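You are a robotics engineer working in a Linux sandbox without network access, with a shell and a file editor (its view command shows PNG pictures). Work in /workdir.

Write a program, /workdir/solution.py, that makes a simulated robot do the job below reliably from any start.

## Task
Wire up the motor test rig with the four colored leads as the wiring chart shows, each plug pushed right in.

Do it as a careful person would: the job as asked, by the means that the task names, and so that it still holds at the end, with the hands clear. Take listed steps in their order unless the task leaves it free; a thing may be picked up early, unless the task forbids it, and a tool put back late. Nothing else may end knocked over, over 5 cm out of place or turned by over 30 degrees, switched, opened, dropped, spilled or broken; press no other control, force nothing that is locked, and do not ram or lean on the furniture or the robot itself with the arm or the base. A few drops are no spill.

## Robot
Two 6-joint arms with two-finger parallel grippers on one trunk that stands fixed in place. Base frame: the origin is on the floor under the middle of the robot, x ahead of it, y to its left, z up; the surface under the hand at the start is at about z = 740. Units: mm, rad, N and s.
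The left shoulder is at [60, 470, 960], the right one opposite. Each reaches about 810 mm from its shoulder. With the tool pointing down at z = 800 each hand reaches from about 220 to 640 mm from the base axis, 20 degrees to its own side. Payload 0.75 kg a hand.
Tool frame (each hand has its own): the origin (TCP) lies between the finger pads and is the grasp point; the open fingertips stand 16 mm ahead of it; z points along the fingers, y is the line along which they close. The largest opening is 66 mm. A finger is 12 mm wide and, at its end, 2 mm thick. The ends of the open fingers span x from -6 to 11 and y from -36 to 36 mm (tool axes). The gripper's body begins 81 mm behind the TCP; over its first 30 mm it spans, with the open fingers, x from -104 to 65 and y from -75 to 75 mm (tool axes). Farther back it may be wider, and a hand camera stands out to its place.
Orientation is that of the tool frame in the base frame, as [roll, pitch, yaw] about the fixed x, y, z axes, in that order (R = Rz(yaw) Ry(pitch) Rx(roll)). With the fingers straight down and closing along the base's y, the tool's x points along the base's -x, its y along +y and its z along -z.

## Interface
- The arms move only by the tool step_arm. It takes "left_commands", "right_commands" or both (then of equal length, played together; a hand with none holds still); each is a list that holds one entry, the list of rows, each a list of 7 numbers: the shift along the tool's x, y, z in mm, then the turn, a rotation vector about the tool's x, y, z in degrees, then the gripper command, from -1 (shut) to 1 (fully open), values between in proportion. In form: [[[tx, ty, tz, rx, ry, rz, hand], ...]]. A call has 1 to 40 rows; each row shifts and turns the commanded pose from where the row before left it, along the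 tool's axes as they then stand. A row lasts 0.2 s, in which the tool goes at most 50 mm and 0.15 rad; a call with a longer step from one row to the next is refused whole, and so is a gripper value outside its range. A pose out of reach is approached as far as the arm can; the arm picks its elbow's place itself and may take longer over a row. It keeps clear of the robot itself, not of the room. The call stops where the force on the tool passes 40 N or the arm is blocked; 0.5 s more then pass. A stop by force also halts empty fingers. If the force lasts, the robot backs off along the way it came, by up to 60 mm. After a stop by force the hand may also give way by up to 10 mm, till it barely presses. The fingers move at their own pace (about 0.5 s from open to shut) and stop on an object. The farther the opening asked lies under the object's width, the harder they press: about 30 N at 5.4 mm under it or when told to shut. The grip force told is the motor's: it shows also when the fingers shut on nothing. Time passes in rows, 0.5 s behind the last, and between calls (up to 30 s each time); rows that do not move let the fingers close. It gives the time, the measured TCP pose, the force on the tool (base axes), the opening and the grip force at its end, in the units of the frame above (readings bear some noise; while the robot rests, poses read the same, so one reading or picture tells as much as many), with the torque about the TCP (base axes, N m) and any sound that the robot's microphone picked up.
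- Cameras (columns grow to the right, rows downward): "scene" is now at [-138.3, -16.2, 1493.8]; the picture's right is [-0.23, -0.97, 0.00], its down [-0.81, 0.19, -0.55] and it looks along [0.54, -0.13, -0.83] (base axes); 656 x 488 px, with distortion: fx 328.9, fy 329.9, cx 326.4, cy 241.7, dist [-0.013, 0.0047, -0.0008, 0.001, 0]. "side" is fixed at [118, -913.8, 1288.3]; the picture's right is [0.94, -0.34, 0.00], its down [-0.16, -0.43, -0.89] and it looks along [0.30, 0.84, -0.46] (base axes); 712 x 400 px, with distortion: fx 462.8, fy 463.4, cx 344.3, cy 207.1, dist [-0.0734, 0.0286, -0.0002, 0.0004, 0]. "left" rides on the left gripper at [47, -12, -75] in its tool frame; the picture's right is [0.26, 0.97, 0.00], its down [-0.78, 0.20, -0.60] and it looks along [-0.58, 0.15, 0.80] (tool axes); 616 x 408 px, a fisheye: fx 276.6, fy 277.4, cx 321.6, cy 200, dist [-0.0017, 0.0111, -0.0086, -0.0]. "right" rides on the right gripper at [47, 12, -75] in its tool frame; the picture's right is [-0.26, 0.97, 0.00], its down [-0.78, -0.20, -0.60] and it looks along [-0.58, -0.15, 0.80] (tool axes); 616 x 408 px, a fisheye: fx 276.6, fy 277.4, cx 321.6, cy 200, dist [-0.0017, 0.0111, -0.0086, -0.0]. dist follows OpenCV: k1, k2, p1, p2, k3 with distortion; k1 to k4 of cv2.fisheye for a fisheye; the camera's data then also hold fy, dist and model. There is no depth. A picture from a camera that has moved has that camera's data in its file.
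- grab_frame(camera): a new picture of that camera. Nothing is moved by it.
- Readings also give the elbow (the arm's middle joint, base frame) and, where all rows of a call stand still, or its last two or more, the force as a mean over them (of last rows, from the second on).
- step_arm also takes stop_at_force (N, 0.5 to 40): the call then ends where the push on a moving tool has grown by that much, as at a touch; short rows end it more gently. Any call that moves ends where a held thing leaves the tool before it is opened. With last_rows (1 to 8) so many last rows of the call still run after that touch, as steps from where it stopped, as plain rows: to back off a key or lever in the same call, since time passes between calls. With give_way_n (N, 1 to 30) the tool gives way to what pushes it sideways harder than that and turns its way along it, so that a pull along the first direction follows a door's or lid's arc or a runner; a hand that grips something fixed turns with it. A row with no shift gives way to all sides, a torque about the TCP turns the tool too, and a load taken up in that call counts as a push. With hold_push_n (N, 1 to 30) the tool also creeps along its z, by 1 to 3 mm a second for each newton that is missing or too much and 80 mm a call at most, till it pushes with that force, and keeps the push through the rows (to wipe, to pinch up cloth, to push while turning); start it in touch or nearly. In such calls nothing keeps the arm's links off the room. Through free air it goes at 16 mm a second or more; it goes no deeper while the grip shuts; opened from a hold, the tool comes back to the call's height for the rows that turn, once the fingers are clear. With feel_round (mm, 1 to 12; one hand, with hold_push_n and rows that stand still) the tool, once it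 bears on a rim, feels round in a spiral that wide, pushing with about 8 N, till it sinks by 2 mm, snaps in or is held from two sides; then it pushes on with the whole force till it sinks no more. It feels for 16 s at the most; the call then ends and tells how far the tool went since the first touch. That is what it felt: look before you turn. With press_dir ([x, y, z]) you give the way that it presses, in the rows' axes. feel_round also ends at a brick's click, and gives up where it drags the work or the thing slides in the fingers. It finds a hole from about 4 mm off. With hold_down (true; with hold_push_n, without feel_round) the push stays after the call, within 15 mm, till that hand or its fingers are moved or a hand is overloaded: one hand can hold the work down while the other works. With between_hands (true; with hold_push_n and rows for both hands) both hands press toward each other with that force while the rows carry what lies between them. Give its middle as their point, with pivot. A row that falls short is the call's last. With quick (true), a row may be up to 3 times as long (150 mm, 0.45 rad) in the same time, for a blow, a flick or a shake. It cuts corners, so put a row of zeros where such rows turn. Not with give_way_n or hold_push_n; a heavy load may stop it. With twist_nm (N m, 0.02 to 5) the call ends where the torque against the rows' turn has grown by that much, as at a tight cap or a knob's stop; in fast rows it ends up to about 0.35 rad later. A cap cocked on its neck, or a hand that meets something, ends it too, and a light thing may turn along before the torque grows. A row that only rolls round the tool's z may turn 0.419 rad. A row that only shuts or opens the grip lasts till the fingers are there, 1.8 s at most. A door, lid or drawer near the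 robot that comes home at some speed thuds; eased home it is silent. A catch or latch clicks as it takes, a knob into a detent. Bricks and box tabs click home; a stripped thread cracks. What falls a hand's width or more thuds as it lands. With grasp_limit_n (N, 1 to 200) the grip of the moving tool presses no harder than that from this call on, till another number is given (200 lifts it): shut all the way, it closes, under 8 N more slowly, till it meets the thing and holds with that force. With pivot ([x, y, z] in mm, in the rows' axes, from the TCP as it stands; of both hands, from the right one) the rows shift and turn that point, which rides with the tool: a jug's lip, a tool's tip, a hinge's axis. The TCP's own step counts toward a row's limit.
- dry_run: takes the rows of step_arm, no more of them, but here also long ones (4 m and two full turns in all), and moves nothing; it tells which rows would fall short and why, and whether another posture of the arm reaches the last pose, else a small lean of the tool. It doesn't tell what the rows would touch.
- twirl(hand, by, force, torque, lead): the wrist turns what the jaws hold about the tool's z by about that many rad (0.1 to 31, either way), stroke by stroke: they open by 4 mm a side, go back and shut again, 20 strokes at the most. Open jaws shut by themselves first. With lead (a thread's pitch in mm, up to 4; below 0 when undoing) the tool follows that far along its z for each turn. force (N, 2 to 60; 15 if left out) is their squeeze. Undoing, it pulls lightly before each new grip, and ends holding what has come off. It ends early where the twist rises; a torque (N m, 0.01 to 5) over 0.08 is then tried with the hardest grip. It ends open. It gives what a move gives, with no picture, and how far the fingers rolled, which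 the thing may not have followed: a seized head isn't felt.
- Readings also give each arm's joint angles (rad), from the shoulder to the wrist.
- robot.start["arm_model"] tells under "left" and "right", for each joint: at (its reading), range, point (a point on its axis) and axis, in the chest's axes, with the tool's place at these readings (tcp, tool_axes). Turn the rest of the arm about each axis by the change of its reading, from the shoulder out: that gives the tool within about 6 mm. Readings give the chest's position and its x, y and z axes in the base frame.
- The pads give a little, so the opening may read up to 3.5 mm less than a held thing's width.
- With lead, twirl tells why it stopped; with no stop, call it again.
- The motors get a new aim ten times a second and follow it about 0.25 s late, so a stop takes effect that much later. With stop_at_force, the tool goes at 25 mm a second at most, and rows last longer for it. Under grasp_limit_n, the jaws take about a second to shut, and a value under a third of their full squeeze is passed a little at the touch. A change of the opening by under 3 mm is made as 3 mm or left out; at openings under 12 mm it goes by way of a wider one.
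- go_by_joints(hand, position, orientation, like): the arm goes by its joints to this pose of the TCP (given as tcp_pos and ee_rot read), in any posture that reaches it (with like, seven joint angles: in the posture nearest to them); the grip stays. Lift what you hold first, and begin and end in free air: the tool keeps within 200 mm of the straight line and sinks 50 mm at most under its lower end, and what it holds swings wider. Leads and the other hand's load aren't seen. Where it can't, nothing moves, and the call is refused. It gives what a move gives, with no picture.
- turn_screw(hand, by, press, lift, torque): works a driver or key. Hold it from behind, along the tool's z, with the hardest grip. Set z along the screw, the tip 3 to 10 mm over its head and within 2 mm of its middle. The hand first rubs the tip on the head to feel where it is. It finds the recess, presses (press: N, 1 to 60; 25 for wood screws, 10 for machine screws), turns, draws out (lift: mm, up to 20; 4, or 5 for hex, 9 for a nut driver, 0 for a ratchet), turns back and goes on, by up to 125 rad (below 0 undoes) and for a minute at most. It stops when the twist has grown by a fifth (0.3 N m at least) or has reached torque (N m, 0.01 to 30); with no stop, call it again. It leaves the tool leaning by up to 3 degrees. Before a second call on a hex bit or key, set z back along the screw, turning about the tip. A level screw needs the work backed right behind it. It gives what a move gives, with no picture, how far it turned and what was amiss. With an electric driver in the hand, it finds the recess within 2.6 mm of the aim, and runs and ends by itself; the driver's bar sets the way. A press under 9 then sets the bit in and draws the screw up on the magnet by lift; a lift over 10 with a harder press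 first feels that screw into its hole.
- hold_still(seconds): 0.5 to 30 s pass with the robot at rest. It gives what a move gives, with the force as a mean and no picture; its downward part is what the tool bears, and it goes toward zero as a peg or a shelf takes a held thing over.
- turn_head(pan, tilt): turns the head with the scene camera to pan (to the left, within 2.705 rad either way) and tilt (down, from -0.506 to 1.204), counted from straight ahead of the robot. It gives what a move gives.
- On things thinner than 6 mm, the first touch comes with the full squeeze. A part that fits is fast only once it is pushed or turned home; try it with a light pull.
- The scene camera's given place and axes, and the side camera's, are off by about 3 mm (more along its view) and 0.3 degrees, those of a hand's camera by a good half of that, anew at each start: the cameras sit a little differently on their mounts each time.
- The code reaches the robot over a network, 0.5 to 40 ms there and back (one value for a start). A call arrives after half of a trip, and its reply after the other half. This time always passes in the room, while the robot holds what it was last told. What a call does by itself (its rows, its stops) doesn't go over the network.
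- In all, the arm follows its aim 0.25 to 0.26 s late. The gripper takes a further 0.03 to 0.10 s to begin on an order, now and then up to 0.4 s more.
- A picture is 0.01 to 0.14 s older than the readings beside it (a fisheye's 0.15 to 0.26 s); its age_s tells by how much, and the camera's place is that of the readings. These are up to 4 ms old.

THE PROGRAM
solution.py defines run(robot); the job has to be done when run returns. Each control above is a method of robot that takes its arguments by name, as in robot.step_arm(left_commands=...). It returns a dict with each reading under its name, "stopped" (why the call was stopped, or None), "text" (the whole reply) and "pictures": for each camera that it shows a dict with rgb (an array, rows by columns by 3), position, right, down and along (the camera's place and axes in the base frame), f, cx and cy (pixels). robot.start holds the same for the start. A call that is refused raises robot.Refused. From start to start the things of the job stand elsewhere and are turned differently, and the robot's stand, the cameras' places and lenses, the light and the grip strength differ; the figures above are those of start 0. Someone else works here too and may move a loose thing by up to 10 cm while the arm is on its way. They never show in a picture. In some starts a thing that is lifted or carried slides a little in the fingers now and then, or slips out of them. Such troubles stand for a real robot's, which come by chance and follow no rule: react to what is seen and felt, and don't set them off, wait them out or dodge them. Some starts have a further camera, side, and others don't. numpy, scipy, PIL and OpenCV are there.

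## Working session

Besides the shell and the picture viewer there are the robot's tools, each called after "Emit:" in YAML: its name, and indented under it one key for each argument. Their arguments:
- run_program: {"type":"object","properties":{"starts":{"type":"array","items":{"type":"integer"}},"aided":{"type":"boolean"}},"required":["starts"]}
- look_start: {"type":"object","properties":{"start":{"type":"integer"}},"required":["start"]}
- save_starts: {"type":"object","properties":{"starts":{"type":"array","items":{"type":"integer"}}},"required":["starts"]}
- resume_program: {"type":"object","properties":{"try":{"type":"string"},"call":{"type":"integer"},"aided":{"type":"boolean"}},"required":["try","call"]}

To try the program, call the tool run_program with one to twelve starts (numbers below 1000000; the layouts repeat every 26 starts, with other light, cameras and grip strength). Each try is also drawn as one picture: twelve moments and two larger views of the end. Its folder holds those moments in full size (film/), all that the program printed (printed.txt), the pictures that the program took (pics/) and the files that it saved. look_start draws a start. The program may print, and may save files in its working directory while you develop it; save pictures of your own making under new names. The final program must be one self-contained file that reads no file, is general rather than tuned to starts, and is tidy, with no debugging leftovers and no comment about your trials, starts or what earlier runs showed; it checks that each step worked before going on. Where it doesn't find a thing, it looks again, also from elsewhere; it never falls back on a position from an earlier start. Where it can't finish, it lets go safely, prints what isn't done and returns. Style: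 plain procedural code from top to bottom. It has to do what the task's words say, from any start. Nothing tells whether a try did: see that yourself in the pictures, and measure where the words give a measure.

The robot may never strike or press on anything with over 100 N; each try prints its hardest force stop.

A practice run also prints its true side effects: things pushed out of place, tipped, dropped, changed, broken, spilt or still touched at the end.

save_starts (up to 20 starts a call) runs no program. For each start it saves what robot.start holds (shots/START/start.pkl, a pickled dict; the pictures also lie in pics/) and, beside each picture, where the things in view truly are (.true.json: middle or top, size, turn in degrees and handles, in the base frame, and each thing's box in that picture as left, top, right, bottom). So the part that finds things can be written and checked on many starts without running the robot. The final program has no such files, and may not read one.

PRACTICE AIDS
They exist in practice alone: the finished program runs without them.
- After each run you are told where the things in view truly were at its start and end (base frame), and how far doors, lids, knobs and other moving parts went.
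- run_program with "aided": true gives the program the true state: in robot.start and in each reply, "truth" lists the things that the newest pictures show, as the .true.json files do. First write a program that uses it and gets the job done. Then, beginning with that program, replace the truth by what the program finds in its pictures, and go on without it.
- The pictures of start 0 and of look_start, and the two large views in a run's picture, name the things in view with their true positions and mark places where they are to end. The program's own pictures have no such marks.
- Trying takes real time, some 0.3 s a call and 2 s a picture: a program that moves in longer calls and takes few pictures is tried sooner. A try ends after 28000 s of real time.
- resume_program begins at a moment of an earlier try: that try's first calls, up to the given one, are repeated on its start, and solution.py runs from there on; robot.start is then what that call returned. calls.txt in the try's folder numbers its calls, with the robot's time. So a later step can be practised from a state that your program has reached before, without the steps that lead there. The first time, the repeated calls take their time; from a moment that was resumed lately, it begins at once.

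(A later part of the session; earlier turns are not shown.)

View /workdir/v/scenes0.png

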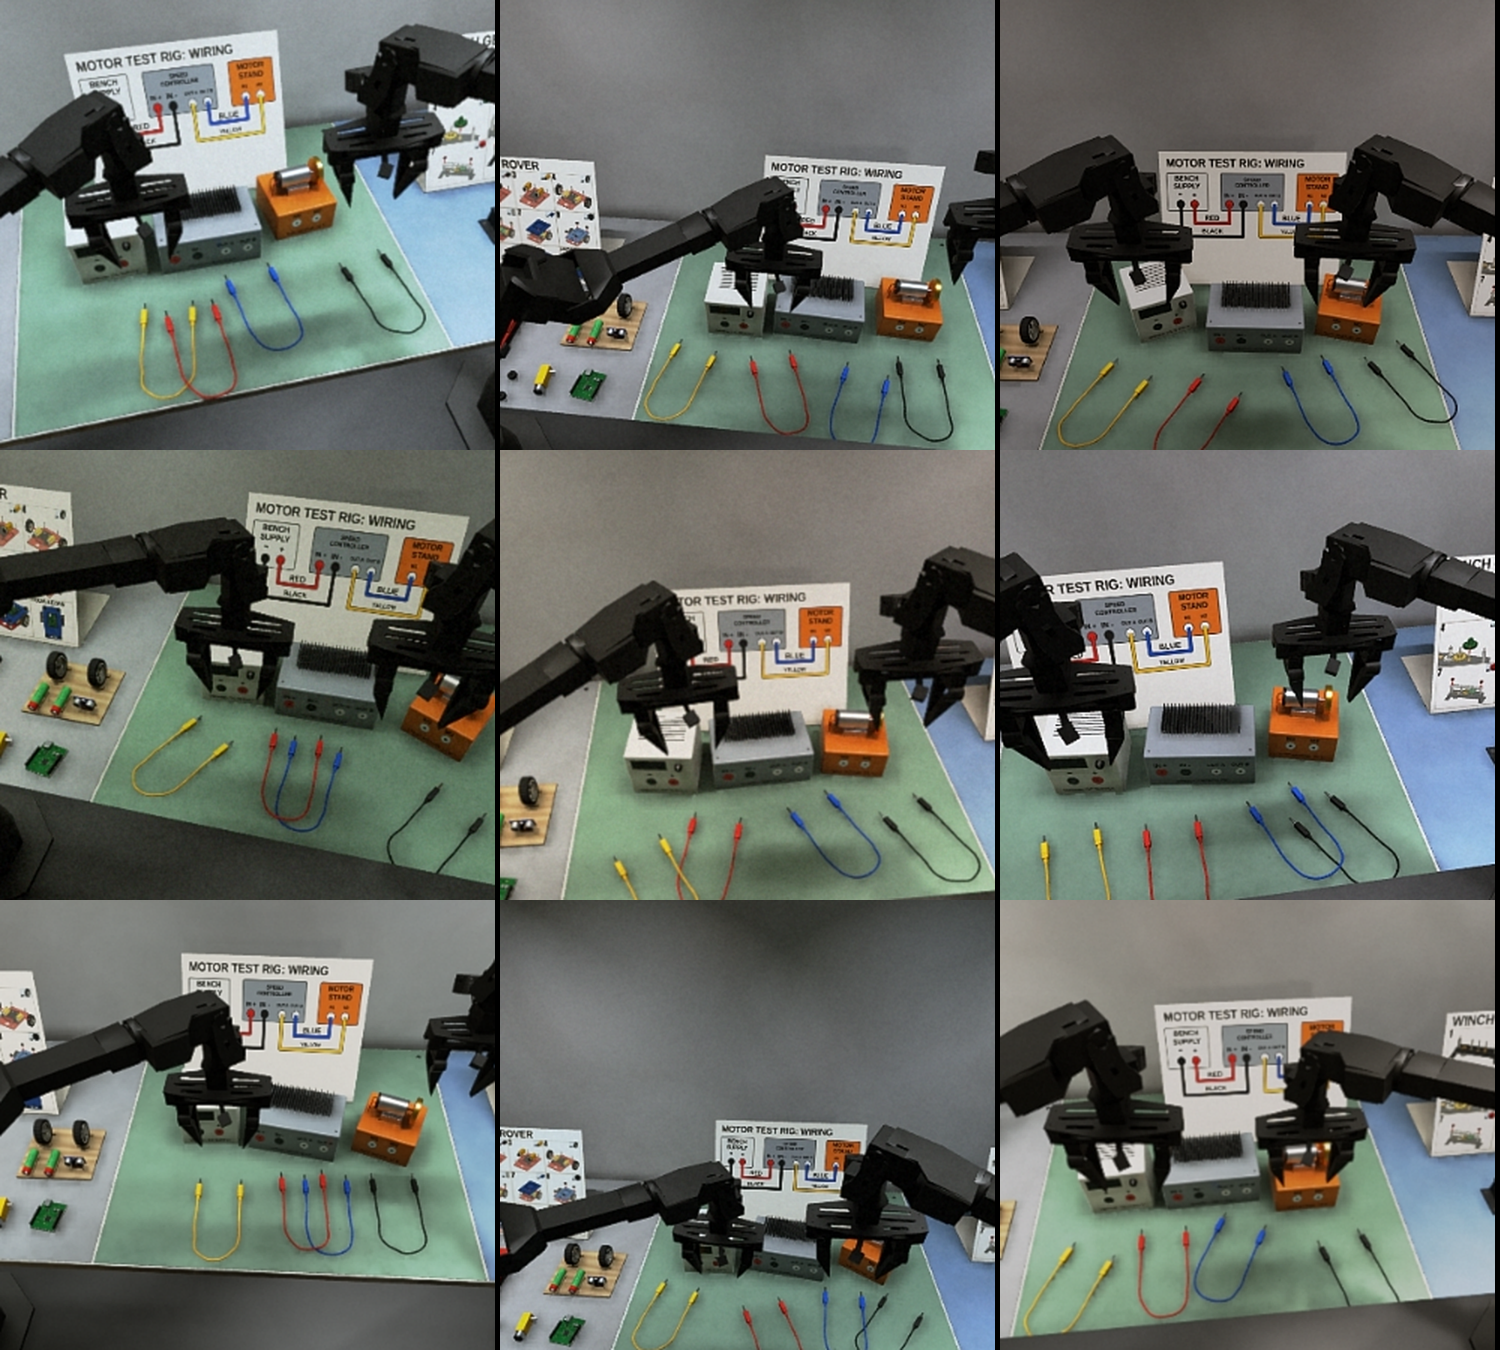

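```bash
cd /workdir; cat > /tmp/ch.py <<'E'
from PIL import Image
import json
W=Image.new('RGB',(6*300,5*230))
for s in range(26):
    im=Image.open(f'shots/{s}/pics/000_side.png')
    T=json.load(open(f'shots/{s}/pics/000_side.true.json'))['things']
    b=[t['box'] for t in T if t['name']=='speed controller']
    if not b: continue
    b=b[0]; cx=(b[0]+b[2])//2; cy=(b[1]+b[3])//2
    W.paste(im.crop((cx-10,cy-150,cx+220,cy+26)).resize((300,230),Image.LANCZOS),((s%6)*300,(s//6)*230))
W.save('v/charts.png')
E
python3 /tmp/ch.py
```

```text
(no output)
```

View /workdir/v/charts.png

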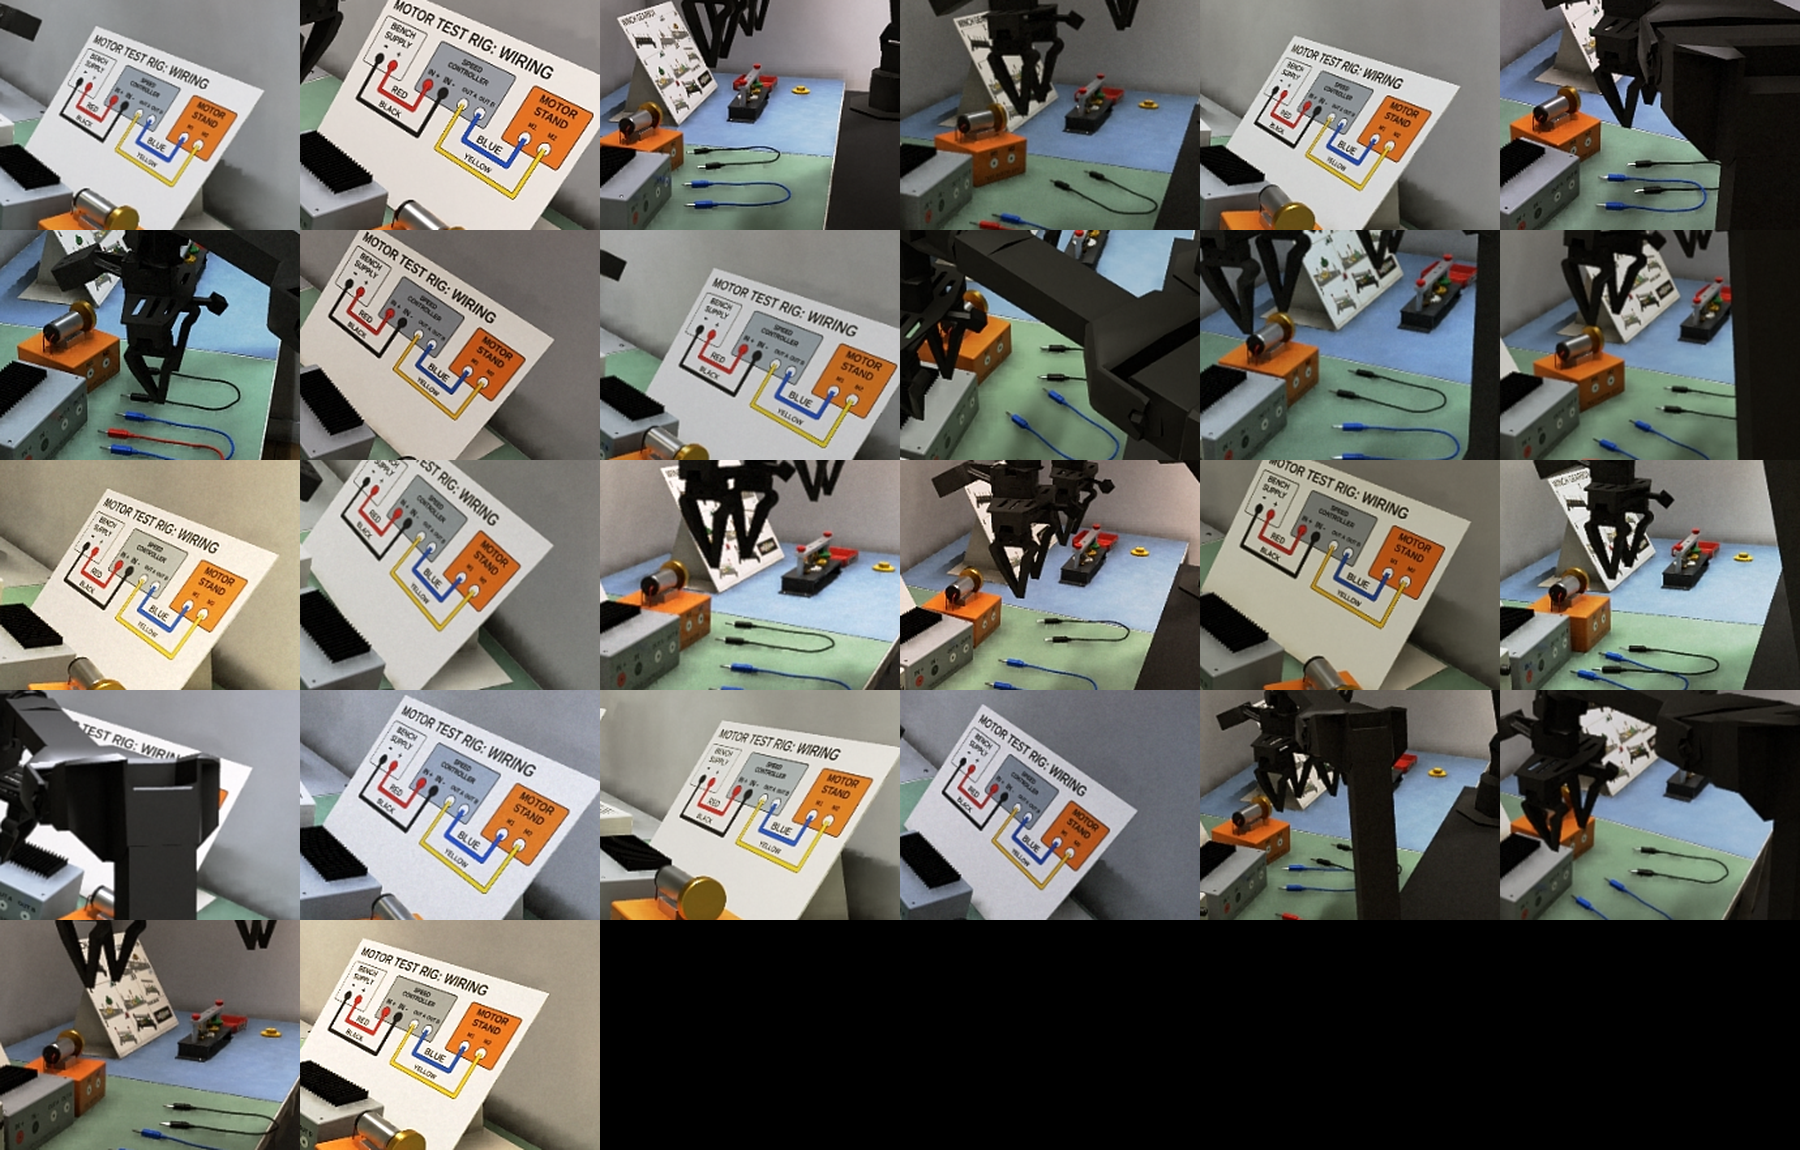

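```bash
cd /workdir; cat > lib0.py <<'E'
import numpy as np, time, pickle
from scipy.spatial.transform import Rotation as Rot
np.set_printoptions(precision=2,suppress=True,linewidth=160)
def pose(r,h):
    return np.array(r[h+'_tcp_pos'],float), Rot.from_euler('xyz',r[h+'_ee_rot']).as_matrix()
def tool(head,tilt,roll=0):
    R=np.diag([-1.,1,-1])
    return (Rot.from_euler('z',head,degrees=True)*Rot.from_euler('x',roll,degrees=True)*Rot.from_euler('y',-tilt,degrees=True)).as_matrix()@R
def rows_to(p0,R0,p1,R1,g,step=30,turn=0.1):
    rv=Rot.from_matrix(R0.T@R1).as_rotvec()
    n=int(max(1,np.ceil(np.linalg.norm(p1-p0)/step),np.ceil(np.linalg.norm(rv)/turn)))
    rows=[];R=R0
    for i in range(n):
        rows.append([*map(float,R.T@(p1-p0)/n),*map(float,np.degrees(rv/n)),float(g)])
        R=R@Rot.from_rotvec(rv/n).as_matrix()
    return rows
E
cat > solution.py <<'E'
import sys; sys.path.insert(0,'/workdir')
from lib0 import *
def run(robot):
    r=robot.start
    print([k for k in r]); print(r['truth'][:2] if 'truth' in r else None)
    log=[]
    cmd={h:pose(r,h) for h in('left','right')}
    def go(h,p,R,g=1,**kw):
        rows=rows_to(*cmd[h],np.array(p,float),R,g)
        t=time.time()
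        r=robot.step_arm(**{h+'_commands':[rows]},**kw)
        cmd[h]=(np.array(p,float),R)
        q,Q=pose(r,h)
        print(h,'cmd',p,'err',q-p,np.degrees(Rot.from_matrix(Q@R.T).as_rotvec()),'F',r[h+'_contact_force'],r['stopped'],list(r.get('pictures',{})),'t',r['t'],round(time.time()-t,2))
        log.append(r)
        return r
    def look(c):
        t=time.time()
        r=robot.grab_frame(camera=c); log.append(r); print('grab',c,[k for k in r],round(time.time()-t,2)); return r
    r=go('left',[330,330,950],tool(0,30)); print(r['text'])
    r=go('right',[330,-380,950],tool(0,30))
    r=look('scene'); print(r['text'])
    go('left',[430,100,860],tool(0,30)); look('left')
    go('left',[470,100,810],tool(0,35)); look('left')
    go('left',[330,330,950],tool(0,30))
    go('right',[430,-95,860],tool(0,30)); look('right')
    go('right',[470,-50,810],tool(0,35)); look('right')
    go('right',[470,-140,810],tool(0,35)); look('right')
    go('right',[470,-290,860],tool(0,35)); look('right')
    go('right',[520,-290,810],tool(0,35)); look('right')
    go('right',[430,-349,860],tool(10,30)); look('right')
    go('right',[430,-349,800],tool(10,30)); look('right')
    go('right',[430,-349,850],tool(10,30),-1); look('right')
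    pickle.dump(log,open('log.pkl','wb'))
E
```

```text
(no output)
```

Emit:
run_program:
  starts: [0]
  aided: true

```text
start 0: the program ran to its end; ended at 23 s after 24 calls; force stops 0; side effects: none; picture: runs/003_start0/film.png
truly, at the start (base frame, mm): red lead middle [295.0, -43.0, 744.0]; red plug middle [400.0, 11.0, 745.0], turned -85.0 degrees; red plug middle [407.0, -79.0, 745.0], turned -85.0 degrees; black lead middle [343.0, -412.0, 743.0]; black plug middle [441.0, -349.0, 745.0], turned -80.0 degrees; black plug middle [458.0, -437.0, 745.0], turned -80.0 degrees; yellow lead middle [312.0, 26.0, 743.0]; yellow plug middle [426.0, 53.0, 745.0], turned -99.0 degrees; yellow plug middle [412.0, -36.0, 745.0], turned -99.0 degrees; blue lead middle [359.0, -179.0, 743.0]; blue plug middle [459.0, -117.0, 745.0], turned -81.0 degrees; blue plug middle [473.0, -206.0, 745.0], turned -81.0 degrees; bench supply middle [590.0, 99.0, 796.0], turned -89.0 degrees; speed controller middle [584.0, -95.0, 789.0], turned -90.0 degrees; motor stand middle [630.0, -294.0, 806.0], turned -84.0 degrees; distance sensor middle [468.0, 375.0, 763.0], turned -90.0 degrees
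truly, at the end (base frame, mm): red lead middle [295.0, -43.0, 744.0]; red plug middle [400.0, 11.0, 745.0], turned -85.0 degrees; red plug middle [407.0, -79.0, 745.0], turned -85.0 degrees; black lead middle [343.0, -412.0, 743.0]; black plug middle [441.0, -349.0, 745.0], turned -80.0 degrees; black plug middle [458.0, -437.0, 745.0], turned -80.0 degrees; yellow lead middle [312.0, 26.0, 743.0]; yellow plug middle [426.0, 53.0, 745.0], turned -99.0 degrees; yellow plug middle [412.0, -36.0, 745.0], turned -99.0 degrees; blue lead middle [359.0, -179.0, 743.0]; blue plug middle [459.0, -117.0, 745.0], turned -81.0 degrees; blue plug middle [473.0, -206.0, 745.0], turned -81.0 degrees; rover controller middle [339.0, 403.0, 749.0], turned -98.0 degrees; motor stand middle [630.0, -294.0, 806.0], turned -84.0 degrees; distance sensor middle [468.0, 375.0, 763.0], turned -90.0 degrees; gear motor middle [338.0, 498.0, 751.0], turned -175.0 degrees
ght_tcp_pos: [363.9, -314.4, 1017.7]
right_ee_rot: [-3.136, -0.009, -3.138]
right_contact_force: [-0.1, -0.1, -0.1]
right_wrist_torque: [0.01, 0.03, 0.05]
right_opening: 66.0
right_gripper_force: 0.0
right_joint angles: [0.475, -0.044, 0.0, 1.763, 0.0, 1.431, 0.469]
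right_elbow: [101.9, -449.1, 1262.0]
left joints allow a turn about the tool's z of: [4.014, -1.92]
chest position: [-0.2, -0.1, 959.9]
chest axes: [[1.0, 0.0, 0.0], [0.0, 1.0, 0.0], [0.0, 0.0, 1.0]]
head pan, tilt: [-0.23, 0.984]
right cmd [330, -380, 950] err [ 1.4  0.3 -0.7] [-0.08  0.61  0.05] F [5.2, 1.6, 0.6] None [] t 4.5 1.19
grab scene ['stopped', 'text', 'taken', 'truth', 'pictures'] 1.23
taken
left cmd [430, 100, 860] err [0.4 1.8 6.6] [-0.53 -0.08  0.13] F [-4.2, 6.3, -0.2] None [] t 6.9 1.6
grab left ['stopped', 'text', 'taken', 'truth', 'pictures'] 1.76
left cmd [470, 100, 810] err [-2.9 -0.5  6.1] [-0.17  0.22 -0.09] F [-5.3, 6.6, 0.9] None [] t 8.1 1.0
grab left ['stopped', 'text', 'taken', 'truth', 'pictures'] 1.41
left cmd [330, 330, 950] err [ 1.3 -4.1 -1. ] [-0.53 -0.02 -0.21] F [4.1, -4.0, -1.0] None [] t 10.9 2.03
right cmd [430, -95, 860] err [-0.8 -4.5  2.9] [-0.08 -0.31 -0.01] F [-3.8, -5.6, 0.8] None [] t 13.7 2.4
grab right ['stopped', 'text', 'taken', 'truth', 'pictures'] 1.41
right cmd [470, -50, 810] err [-1.5 -5.1  1.9] [-0.68 -0.01 -0.1 ] F [-3.1, -6.7, 1.6] None [] t 14.8 0.86
grab right ['stopped', 'text', 'taken', 'truth', 'pictures'] 1.3
right cmd [470, -140, 810] err [ -3.6  -2.  -14.7] [-1.64  0.89  0.06] F [4.6, 5.3, -3.4] None [] t 16.0 0.83
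grab right ['stopped', 'text', 'taken', 'truth', 'pictures'] 1.41
right cmd [470, -290, 860] err [ 0.3  0.3 -8.6] [-0.83  0.79  0.15] F [4.2, 3.5, -3.5] None [] t 17.8 1.12
grab right ['stopped', 'text', 'taken', 'truth', 'pictures'] 1.11
right cmd [520, -290, 810] err [-3.1 -1.1  3.7] [-0.31 -0.01  0.16] F [-3.8, -2.1, 1.6] None [] t 19.0 0.72
grab right ['stopped', 'text', 'taken', 'truth', 'pictures'] 1.16
right cmd [430, -349, 860] err [-0.3  0.9 -6.1] [-0.34  0.61  0.27] F [4.5, 2.3, -2.0] None [] t 20.4 0.9
grab right ['stopped', 'text', 'taken', 'truth', 'pictures'] 1.18
right cmd [430, -349, 800] err [5.3 0.9 7.7] [ 0.49 -0.93 -0.55] F [0.0, 0.7, 0.9] None [] t 21.6 0.78
grab right ['stopped', 'text', 'taken', 'truth', 'pictures'] 1.42
right cmd [430, -349, 850] err [ -3.6  -2.  -10.6] [-0.32  1.37 -0.04] F [0.6, -0.8, -4.7] None [] t 22.8 0.81
grab right ['stopped', 'text', 'taken', 'truth', 'pictures'] 0.98
```

```bash
cd /workdir; ls runs/003_start0 runs/003_start0/pics; head -c 2500 runs/003_start0/printed.txt; cat runs/003_start0/calls.txt | head -5; python3 -c "
from PIL import Image
import glob
fs=sorted(glob.glob('runs/003_start0/pics/*.png'));print(fs)
"
```

```text
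runs/003_start0:
calls.txt
film
film.png
log.pkl
pics
printed.txt
solution.py

runs/003_start0/pics:
000_left.json
000_left.png
000_right.json
000_right.png
000_scene.json
000_scene.png
000_side.json
000_side.png
003_scene.json
003_scene.png
005_left.json
005_left.png
007_left.json
007_left.png
011_right.json
011_right.png
013_right.json
013_right.png
016_right.json
016_right.png
018_right.json
018_right.png
020_right.json
020_right.png
022_right.json
022_right.png
025_right.json
025_right.png
027_right.json
027_right.png
['stopped', 'text', 't', 'left_tcp_pos', 'left_ee_rot', 'left_contact_force', 'left_wrist_torque', 'left_opening', 'left_gripper_force', 'left_joint angles', 'left_elbow', 'right_tcp_pos', 'right_ee_rot', 'right_contact_force', 'right_wrist_torque', 'right_opening', 'right_gripper_force', 'right_joint angles', 'right_elbow', 'chest position', 'chest axes', 'head pan, tilt', 'truth', 'pictures', 'arm_model']
[{'name': 'red lead', 'centre': [295.0, -43.0, 744.0], 'corners': [[241.0, -22.0, 745.0], [246.0, -78.0, 742.0], [377.0, -81.0, 745.0], [370.0, 8.0, 745.0]], 'top_z': 746.0}, {'name': 'red plug', 'centre': [400.0, 11.0, 745.0], 'size': [11.0, 11.0, 60.0], 'yaw': -85.0, 'tilt': 90, 'foot_top_z': [740.0, 751.0]}]
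left cmd [330, 330, 950] err [-0.2 -3.4 -1.7] [-0.63  0.78  0.02] F [3.8, -4.7, 0.9] None [] t 2.8 1.95
t: 2.8
left_tcp_pos: [329.8, 326.6, 948.3]
left_ee_rot: [-3.129, 0.51, -3.135]
left_contact_force: [3.8, -4.7, 0.9]
left_wrist_torque: [0.03, 0.05, 0.09]
left_opening: 66.0
left_gripper_force: 0.1
left_joint angles: [0.688, -0.335, 0.0, 2.391, -0.471, 0.73, 0.988]
left_elbow: [26.9, 497.1, 1262.9]
right_tcp_pos: [363.9, -314.4, 1017.7]
right_ee_rot: [-3.136, -0.009, -3.138]
right_contact_force: [-0.1, -0.1, -0.1]
right_wrist_torque: [0.01, 0.03, 0.05]
right_opening: 66.0
right_gripper_force: 0.0
right_joint angles: [0.475, -0.044, 0.0, 1.763, 0.0, 1.431, 0.469]
right_elbow: [101.9, -449.1, 1262.0]
left joints allow a turn about the tool's z of: [4.014, -1.92]
chest position: [-0.2, -0.1, 959.9]
chest axes: [[1.0, 0.0, 0.0], [0.0, 1.0, 0.0], [0.0, 0.0, 1.0]]
head pan, tilt: [-0.23, 0.984]
right cmd [330, -380, 950] err [ 1.4  0.3 -0.7] [-0.08  0.61  0.05] F [5.2, 1.6, 0.6] None [] t 4.5 1.19
grab scene ['stopped', 'text', 'taken', 'truth', 'pictures'] 1.23
taken
left cmd [430, 100, 860] err [0.4 1.8 6.6] [-0.53 -0.08  0.13] F [-4.2, 6.3, -0.2] None [] t 6.9 1.6
grab left ['stopped', 'text', 'taken', 'truth', 'pictures'] 1.76
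left cmd [470, 100, 810] err [-2.9 -0.5  6.1] [-0.17  0.22 -0.09] F [-5.3, 6.6, 0.9] None [] t 8.1 1.0
grab left ['stopped', 'text', 'taken', 'truth', 'pictures'] 1.41
left cmd [330, 330, 950] err [ 1.3 -4.1 -1. ] [-0.53 -0.02 -0.21] F [4.1, -4.0, -1.0] None [] t 10.9 2.03
right cmd [430, -95, 860] err [-0.8 -4.5  2.9] [-0.08 -0.31 -0.01] F [-3.8, -5.6, 0.8] None [] t 13.7 2.4
grab right ['stopped', 'text', 'taken', 'truth', 'pictures'] 1.41
right cmd [470, -50, 810] err [-1.5 -5.1  1.9] [-0.68 -0.01 -0.1 ] F [-3.1, -6.7, 1.1 2.8 s step_arm
2 4.5 s step_arm
3 4.6 s grab_frame
4 6.9 s step_arm
5 7.0 s grab_frame
['runs/003_start0/pics/000_left.png', 'runs/003_start0/pics/000_right.png', 'runs/003_start0/pics/000_scene.png', 'runs/003_start0/pics/000_side.png', 'runs/003_start0/pics/003_scene.png', 'runs/003_start0/pics/005_left.png', 'runs/003_start0/pics/007_left.png', 'runs/003_start0/pics/011_right.png', 'runs/003_start0/pics/013_right.png', 'runs/003_start0/pics/016_right.png', 'runs/003_start0/pics/018_right.png', 'runs/003_start0/pics/020_right.png', 'runs/003_start0/pics/022_right.png', 'runs/003_start0/pics/025_right.png', 'runs/003_start0/pics/027_right.png']
```

```bash
cd /workdir; cat > mont.py <<'E'
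import sys
from PIL import Image, ImageDraw
def mont(files,out,cols=3,scale=1.0,crop=None):
    ims=[]
    for f in files:
        im=Image.open(f).convert('RGB') if isinstance(f,str) else Image.fromarray(f)
        if crop: im=im.crop(crop)
        im=im.resize((int(im.width*scale),int(im.height*scale)),Image.LANCZOS)
        if isinstance(f,str): ImageDraw.Draw(im).text((3,3),f.split('/')[-1][:-4],fill=(255,0,255))
        ims.append(im)
    w=max(i.width for i in ims);h=max(i.height for i in ims)
    W=Image.new('RGB',(w*cols,h*((len(ims)+cols-1)//cols)))
    for k,i in enumerate(ims): W.paste(i,((k%cols)*w,(k//cols)*h))
    W.save(out)
if __name__=='__main__':
    mont(sys.argv[4:],sys.argv[1],int(sys.argv[2]),float(sys.argv[3]))
E
python3 mont.py v/a.png 3 1 runs/003_start0/pics/0{03,05,07,11,13,16,18,20,22,25,27}*.png
```

```text
(no output)
```

View /workdir/v/a.png

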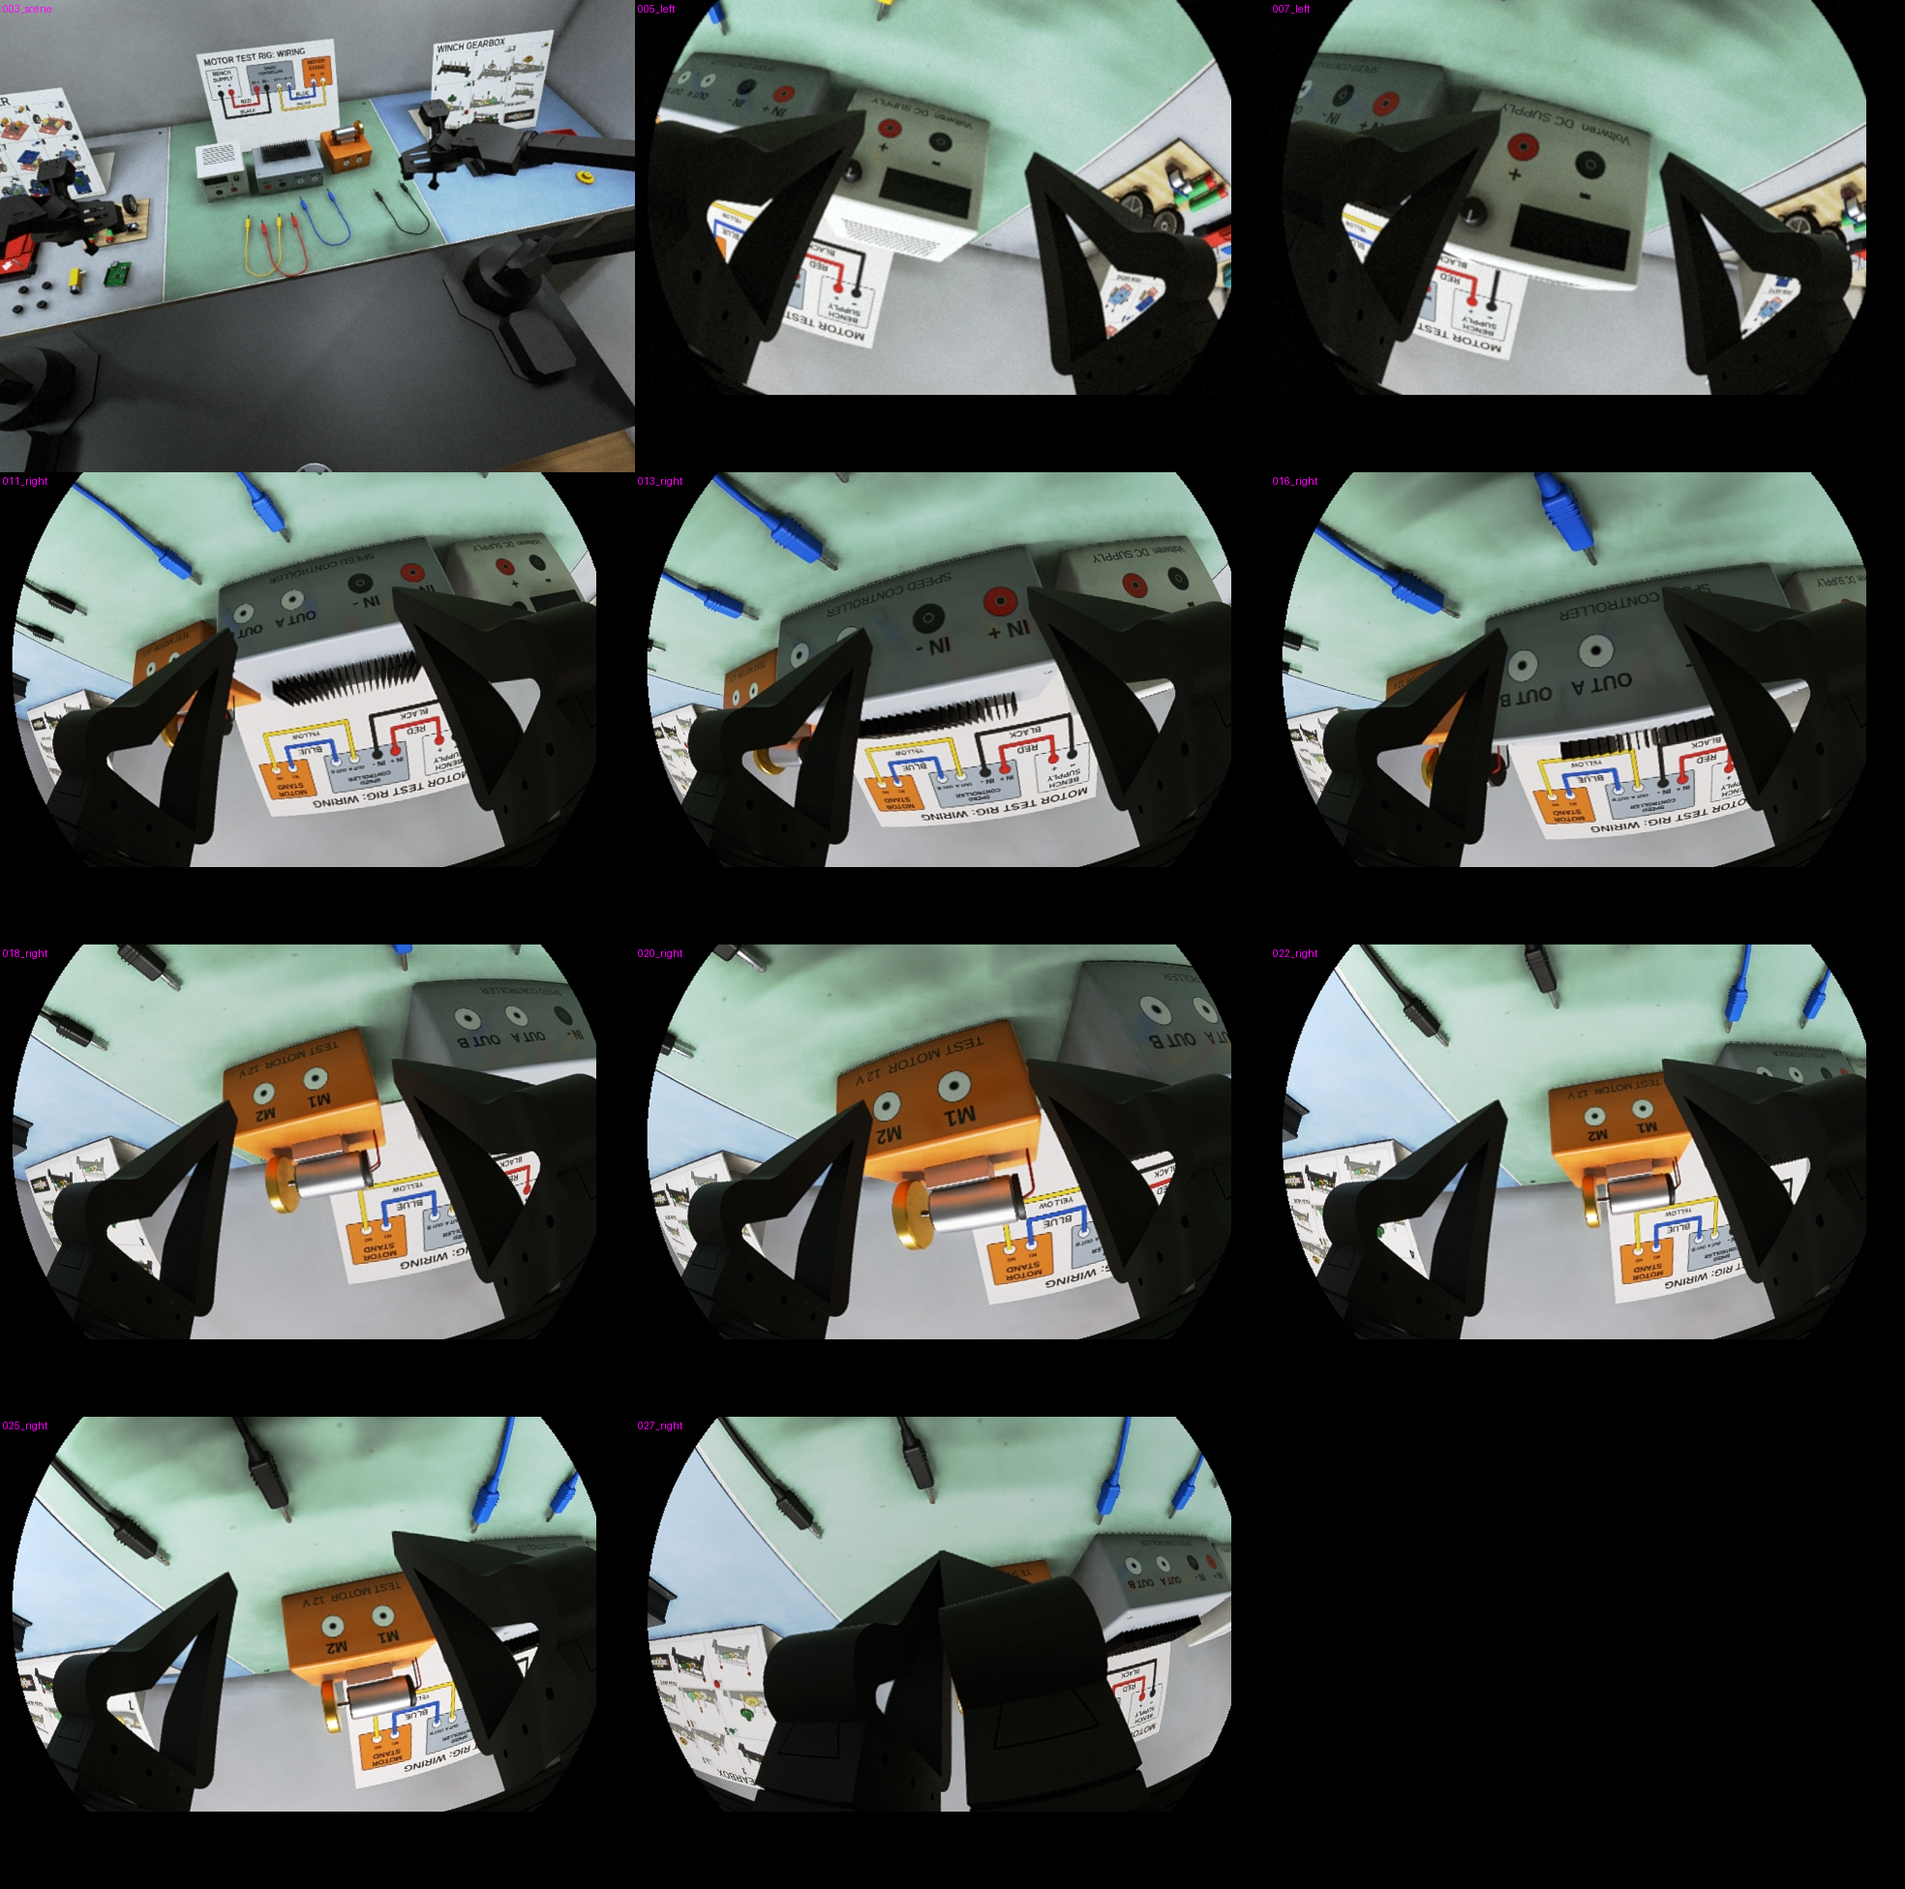

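```bash
cd /workdir; python3 -c "
from PIL import Image
a=Image.open('runs/003_start0/pics/013_right.png').crop((70,10,230,120)).resize((800,550),Image.BICUBIC)
b=Image.open('runs/003_start0/pics/016_right.png').crop((240,0,400,110)).resize((800,550),Image.BICUBIC)
c=Image.open('runs/003_start0/pics/013_right.png').crop((260,90,420,200)).resize((800,550),Image.BICUBIC)
d=Image.open('runs/003_start0/pics/016_right.png').crop((0,70,400,345)).resize((800,550),Image.BICUBIC)
W=Image.new('RGB',(1600,1100))
for k,i in enumerate((a,b,c,d)): W.paste(i,(k%2*800,k//2*550))
W.resize((1280,880),Image.LANCZOS).save('v/a.png')
"
```

```text
(no output)
```

View /workdir/v/a.png

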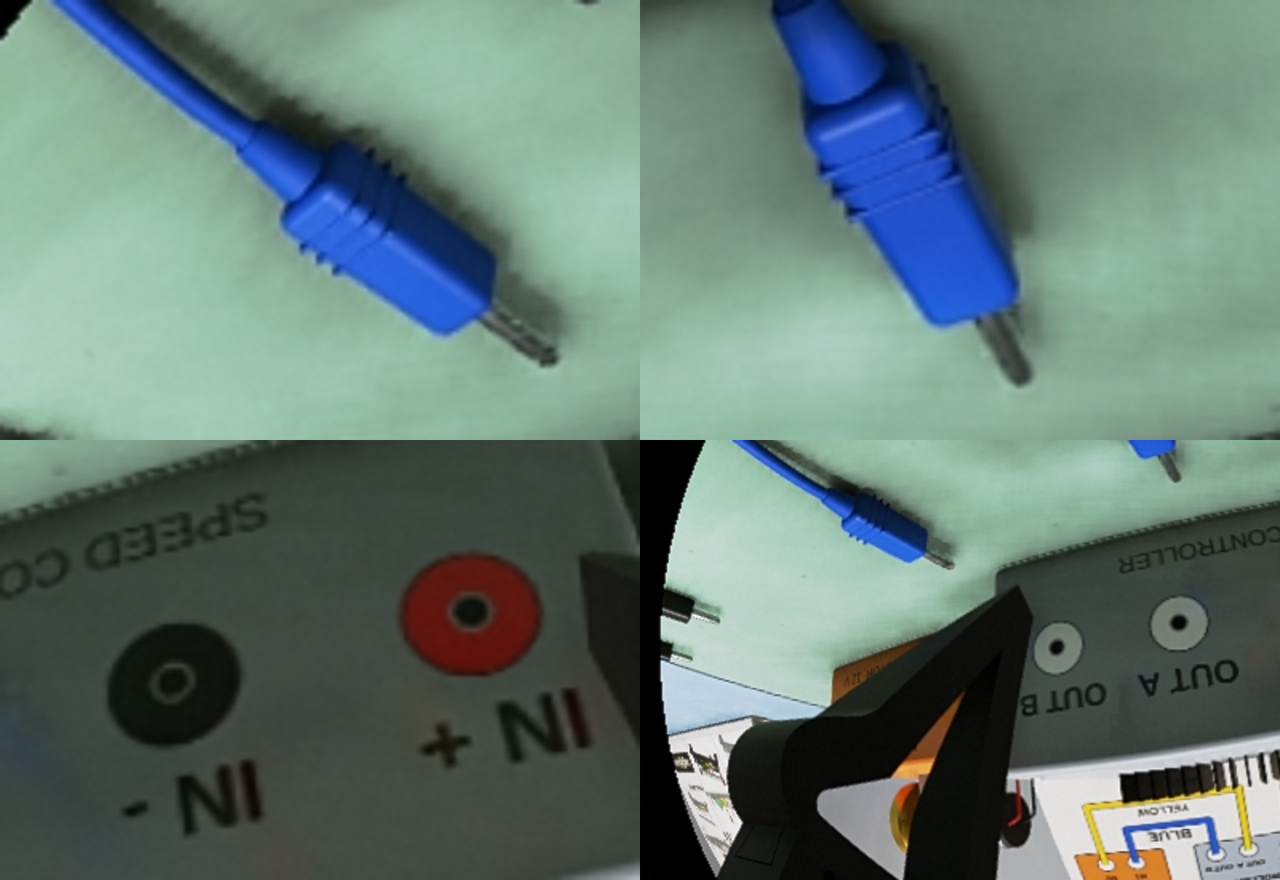

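```bash
cd /workdir; cat > cam0.py <<'E'
import numpy as np, cv2, json, pickle, glob
from scipy.spatial.transform import Rotation as Rot
np.set_printoptions(precision=2,suppress=True,linewidth=160)
def axes(pic):
    R=np.array([pic['right'],pic['down'],pic['along']],float).T
    u,_,v=np.linalg.svd(R); return u@v
def pix(pic,C):
    C=np.asarray(C,float); k=pic['dist']
    if pic['model']=='fisheye':
        r=np.hypot(C[...,0],C[...,1])+1e-9; t=np.arctan2(r,C[...,2]); t2=t*t
        s=t*(1+t2*(k[0]+t2*(k[1]+t2*(k[2]+t2*k[3]))))/r
        x,y=C[...,0]*s,C[...,1]*s
    else:
        a,b=C[...,0]/C[...,2],C[...,1]/C[...,2]; r2=a*a+b*b
        s=1+r2*(k[0]+r2*(k[1]+r2*k[4]))
        x=a*s+2*k[2]*a*b+k[3]*(r2+2*a*a); y=b*s+k[2]*(r2+2*b*b)+2*k[3]*a*b
    return np.stack([pic['f']*x+pic['cx'],pic['fy']*y+pic['cy']],-1)
def proj(pic,P,R=None,p=None):
    R=axes(pic) if R is None else R; p=np.array(pic['position']) if p is None else p
    return pix(pic,(np.asarray(P,float)-p)@R)
def samp(img,uv):
    return cv2.remap(img,uv[...,0].astype(np.float32),uv[...,1].astype(np.float32),cv2.INTER_CUBIC)
def truth(s):
    T={}
    for f in glob.glob(f'/workdir/shots/{s}/pics/*.true.json'):
        for t in json.load(open(f))['things']: T[(t['name'],tuple(t['centre']))]=t
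    return list(T.values())
def loadpic(f):
    d=json.load(open(f[:-4]+'.json')); d['rgb']=cv2.imread(f)[...,::-1].copy(); return d
E
cat > /tmp/avg.py <<'E'
import sys; sys.path.insert(0,'/workdir')
from cam0 import *
out=[]
for name,half in(('bench supply',59.5),('speed controller',65),('motor stand',65)):
    L=[]
    for s in range(26):
        d=pickle.load(open(f'shots/{s}/start.pkl','rb'))
        for t in truth(s):
            if t['name']!=name: continue
            a=np.radians(t['yaw']+90); n=np.array([np.cos(a),np.sin(a),0]); l=np.array([-np.sin(a),np.cos(a),0])
            o=np.array([*t['centre'][:2],740])-half*n
            u,v=np.meshgrid(np.arange(120,-120,-.5),np.arange(130,-10,-.5))
            P=o+u[...,None]*l+v[...,None]*np.array([0,0,1.])
            for c in('scene',):
                L.append(samp(d['pictures'][c]['rgb'],proj(d['pictures'][c],P)))
    im=np.clip(np.median(L,0)*1.8,0,255).astype(np.uint8)
    for k in range(0,480,20): im[-6:,k]=255
    for k in range(0,280,20): im[k,:6]=255
    out.append(im)
cv2.imwrite('v/a.png',np.hstack(out)[...,::-1])
E
python3 /tmp/avg.py
```

```text
(no output)
```

View /workdir/v/a.png

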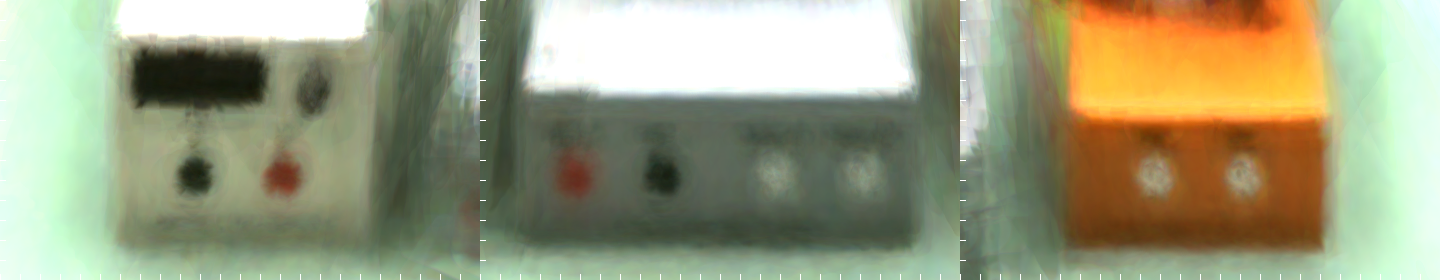

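```bash
cd /workdir; cat > /tmp/rect.py <<'E'
import sys; sys.path.insert(0,'/workdir')
from cam0 import *
from scipy.optimize import least_squares
k=1968/1932
def m(x,y): return ((x*k)%656,(y*k)%488)
# box frame: x into the box, y left, z up ; origin at foot of face
V={'013_right':((519,-95,0),[((0,72,42),m(1014,609)),((0,28,42),m(941,627)),((0,-72,42),m(811,664)),((0,100,3),m(1041,552)),((0,-100,3),m(790,628))]),
 '011_right':((519,-95,0),[((0,72,42),m(418,581)),((0,28,42),m(365,591)),((0,-28,42),m(297,608)),((0,-72,42),m(246,622)),((0,100,3),m(432,544)),((0,-100,3),m(222,596))]),
 '007_left':((530,99,1),[((0,22,42),m(1612,167)),((0,-22,42),m(1545,149)),((0,65,3),m(1674,136)),((0,-65,3),m(1496,92)),((0,65,112),m(1659,293))]),
 '020_right':((565,-301,6),[((0,22,42),m(968,1101)),((0,-22,42),m(899,1122)),((0,65,3),m(1026,1034)),((0,-65,3),m(849,1092)),((0,65,72),m(1055,1128))])}
out=[]
for n,((x,y,a),pts) in V.items():
    pic=loadpic(f'runs/003_start0/pics/{n}.png')
    B=Rot.from_euler('z',a,degrees=True).as_matrix(); o=np.array([x,y,740.])
    P=np.array([p for p,_ in pts])@B.T+o; U=np.array([u for _,u in pts])
    R0=axes(pic);p0=np.array(pic['position'])
    f=lambda w:np.r_[(proj(pic,P,Rot.from_rotvec(w[:3]).as_matrix()@R0,p0+w[3:])-U).ravel(),w[3:]/30]
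    s=least_squares(f,np.zeros(6)); w=s.x
    print(n,np.degrees(w[:3]),w[3:],np.abs(s.fun).max())
    u,v=np.meshgrid(np.arange(110,-110,-.3),np.arange(125,-15,-.3))
    G=np.stack([0*u,u,v],-1)@B.T+o
    im=samp(pic['rgb'],proj(pic,G,Rot.from_rotvec(w[:3]).as_matrix()@R0,p0+w[3:]))
    im=np.clip(im*1.7,0,255).astype(np.uint8)
    for q in range(-110,110,10): im[-8:,int((110-q)/.3)-1]=(255,0,255)
    for q in range(-10,125,10): im[int((125-q)/.3),:8]=(255,0,255)
    out.append(im)
cv2.imwrite('v/a.png',np.vstack([np.hstack(out[:2]),np.hstack(out[2:])])[...,::-1])
E
python3 /tmp/rect.py
```

```text
013_right [ 0.42 -0.87 -0.63] [-7.82  6.41 13.75] 0.6060276896520804
011_right [-0.36 -0.71 -0.82] [-3.08  4.26 12.3 ] 0.9370405128221364
007_left [-0.92  0.41  2.46] [-6.59  4.04  5.86] 2.9691852093327498
020_right [-0.75  4.51  0.41] [-1.27 12.87 21.22] 1.9592630285800965
```

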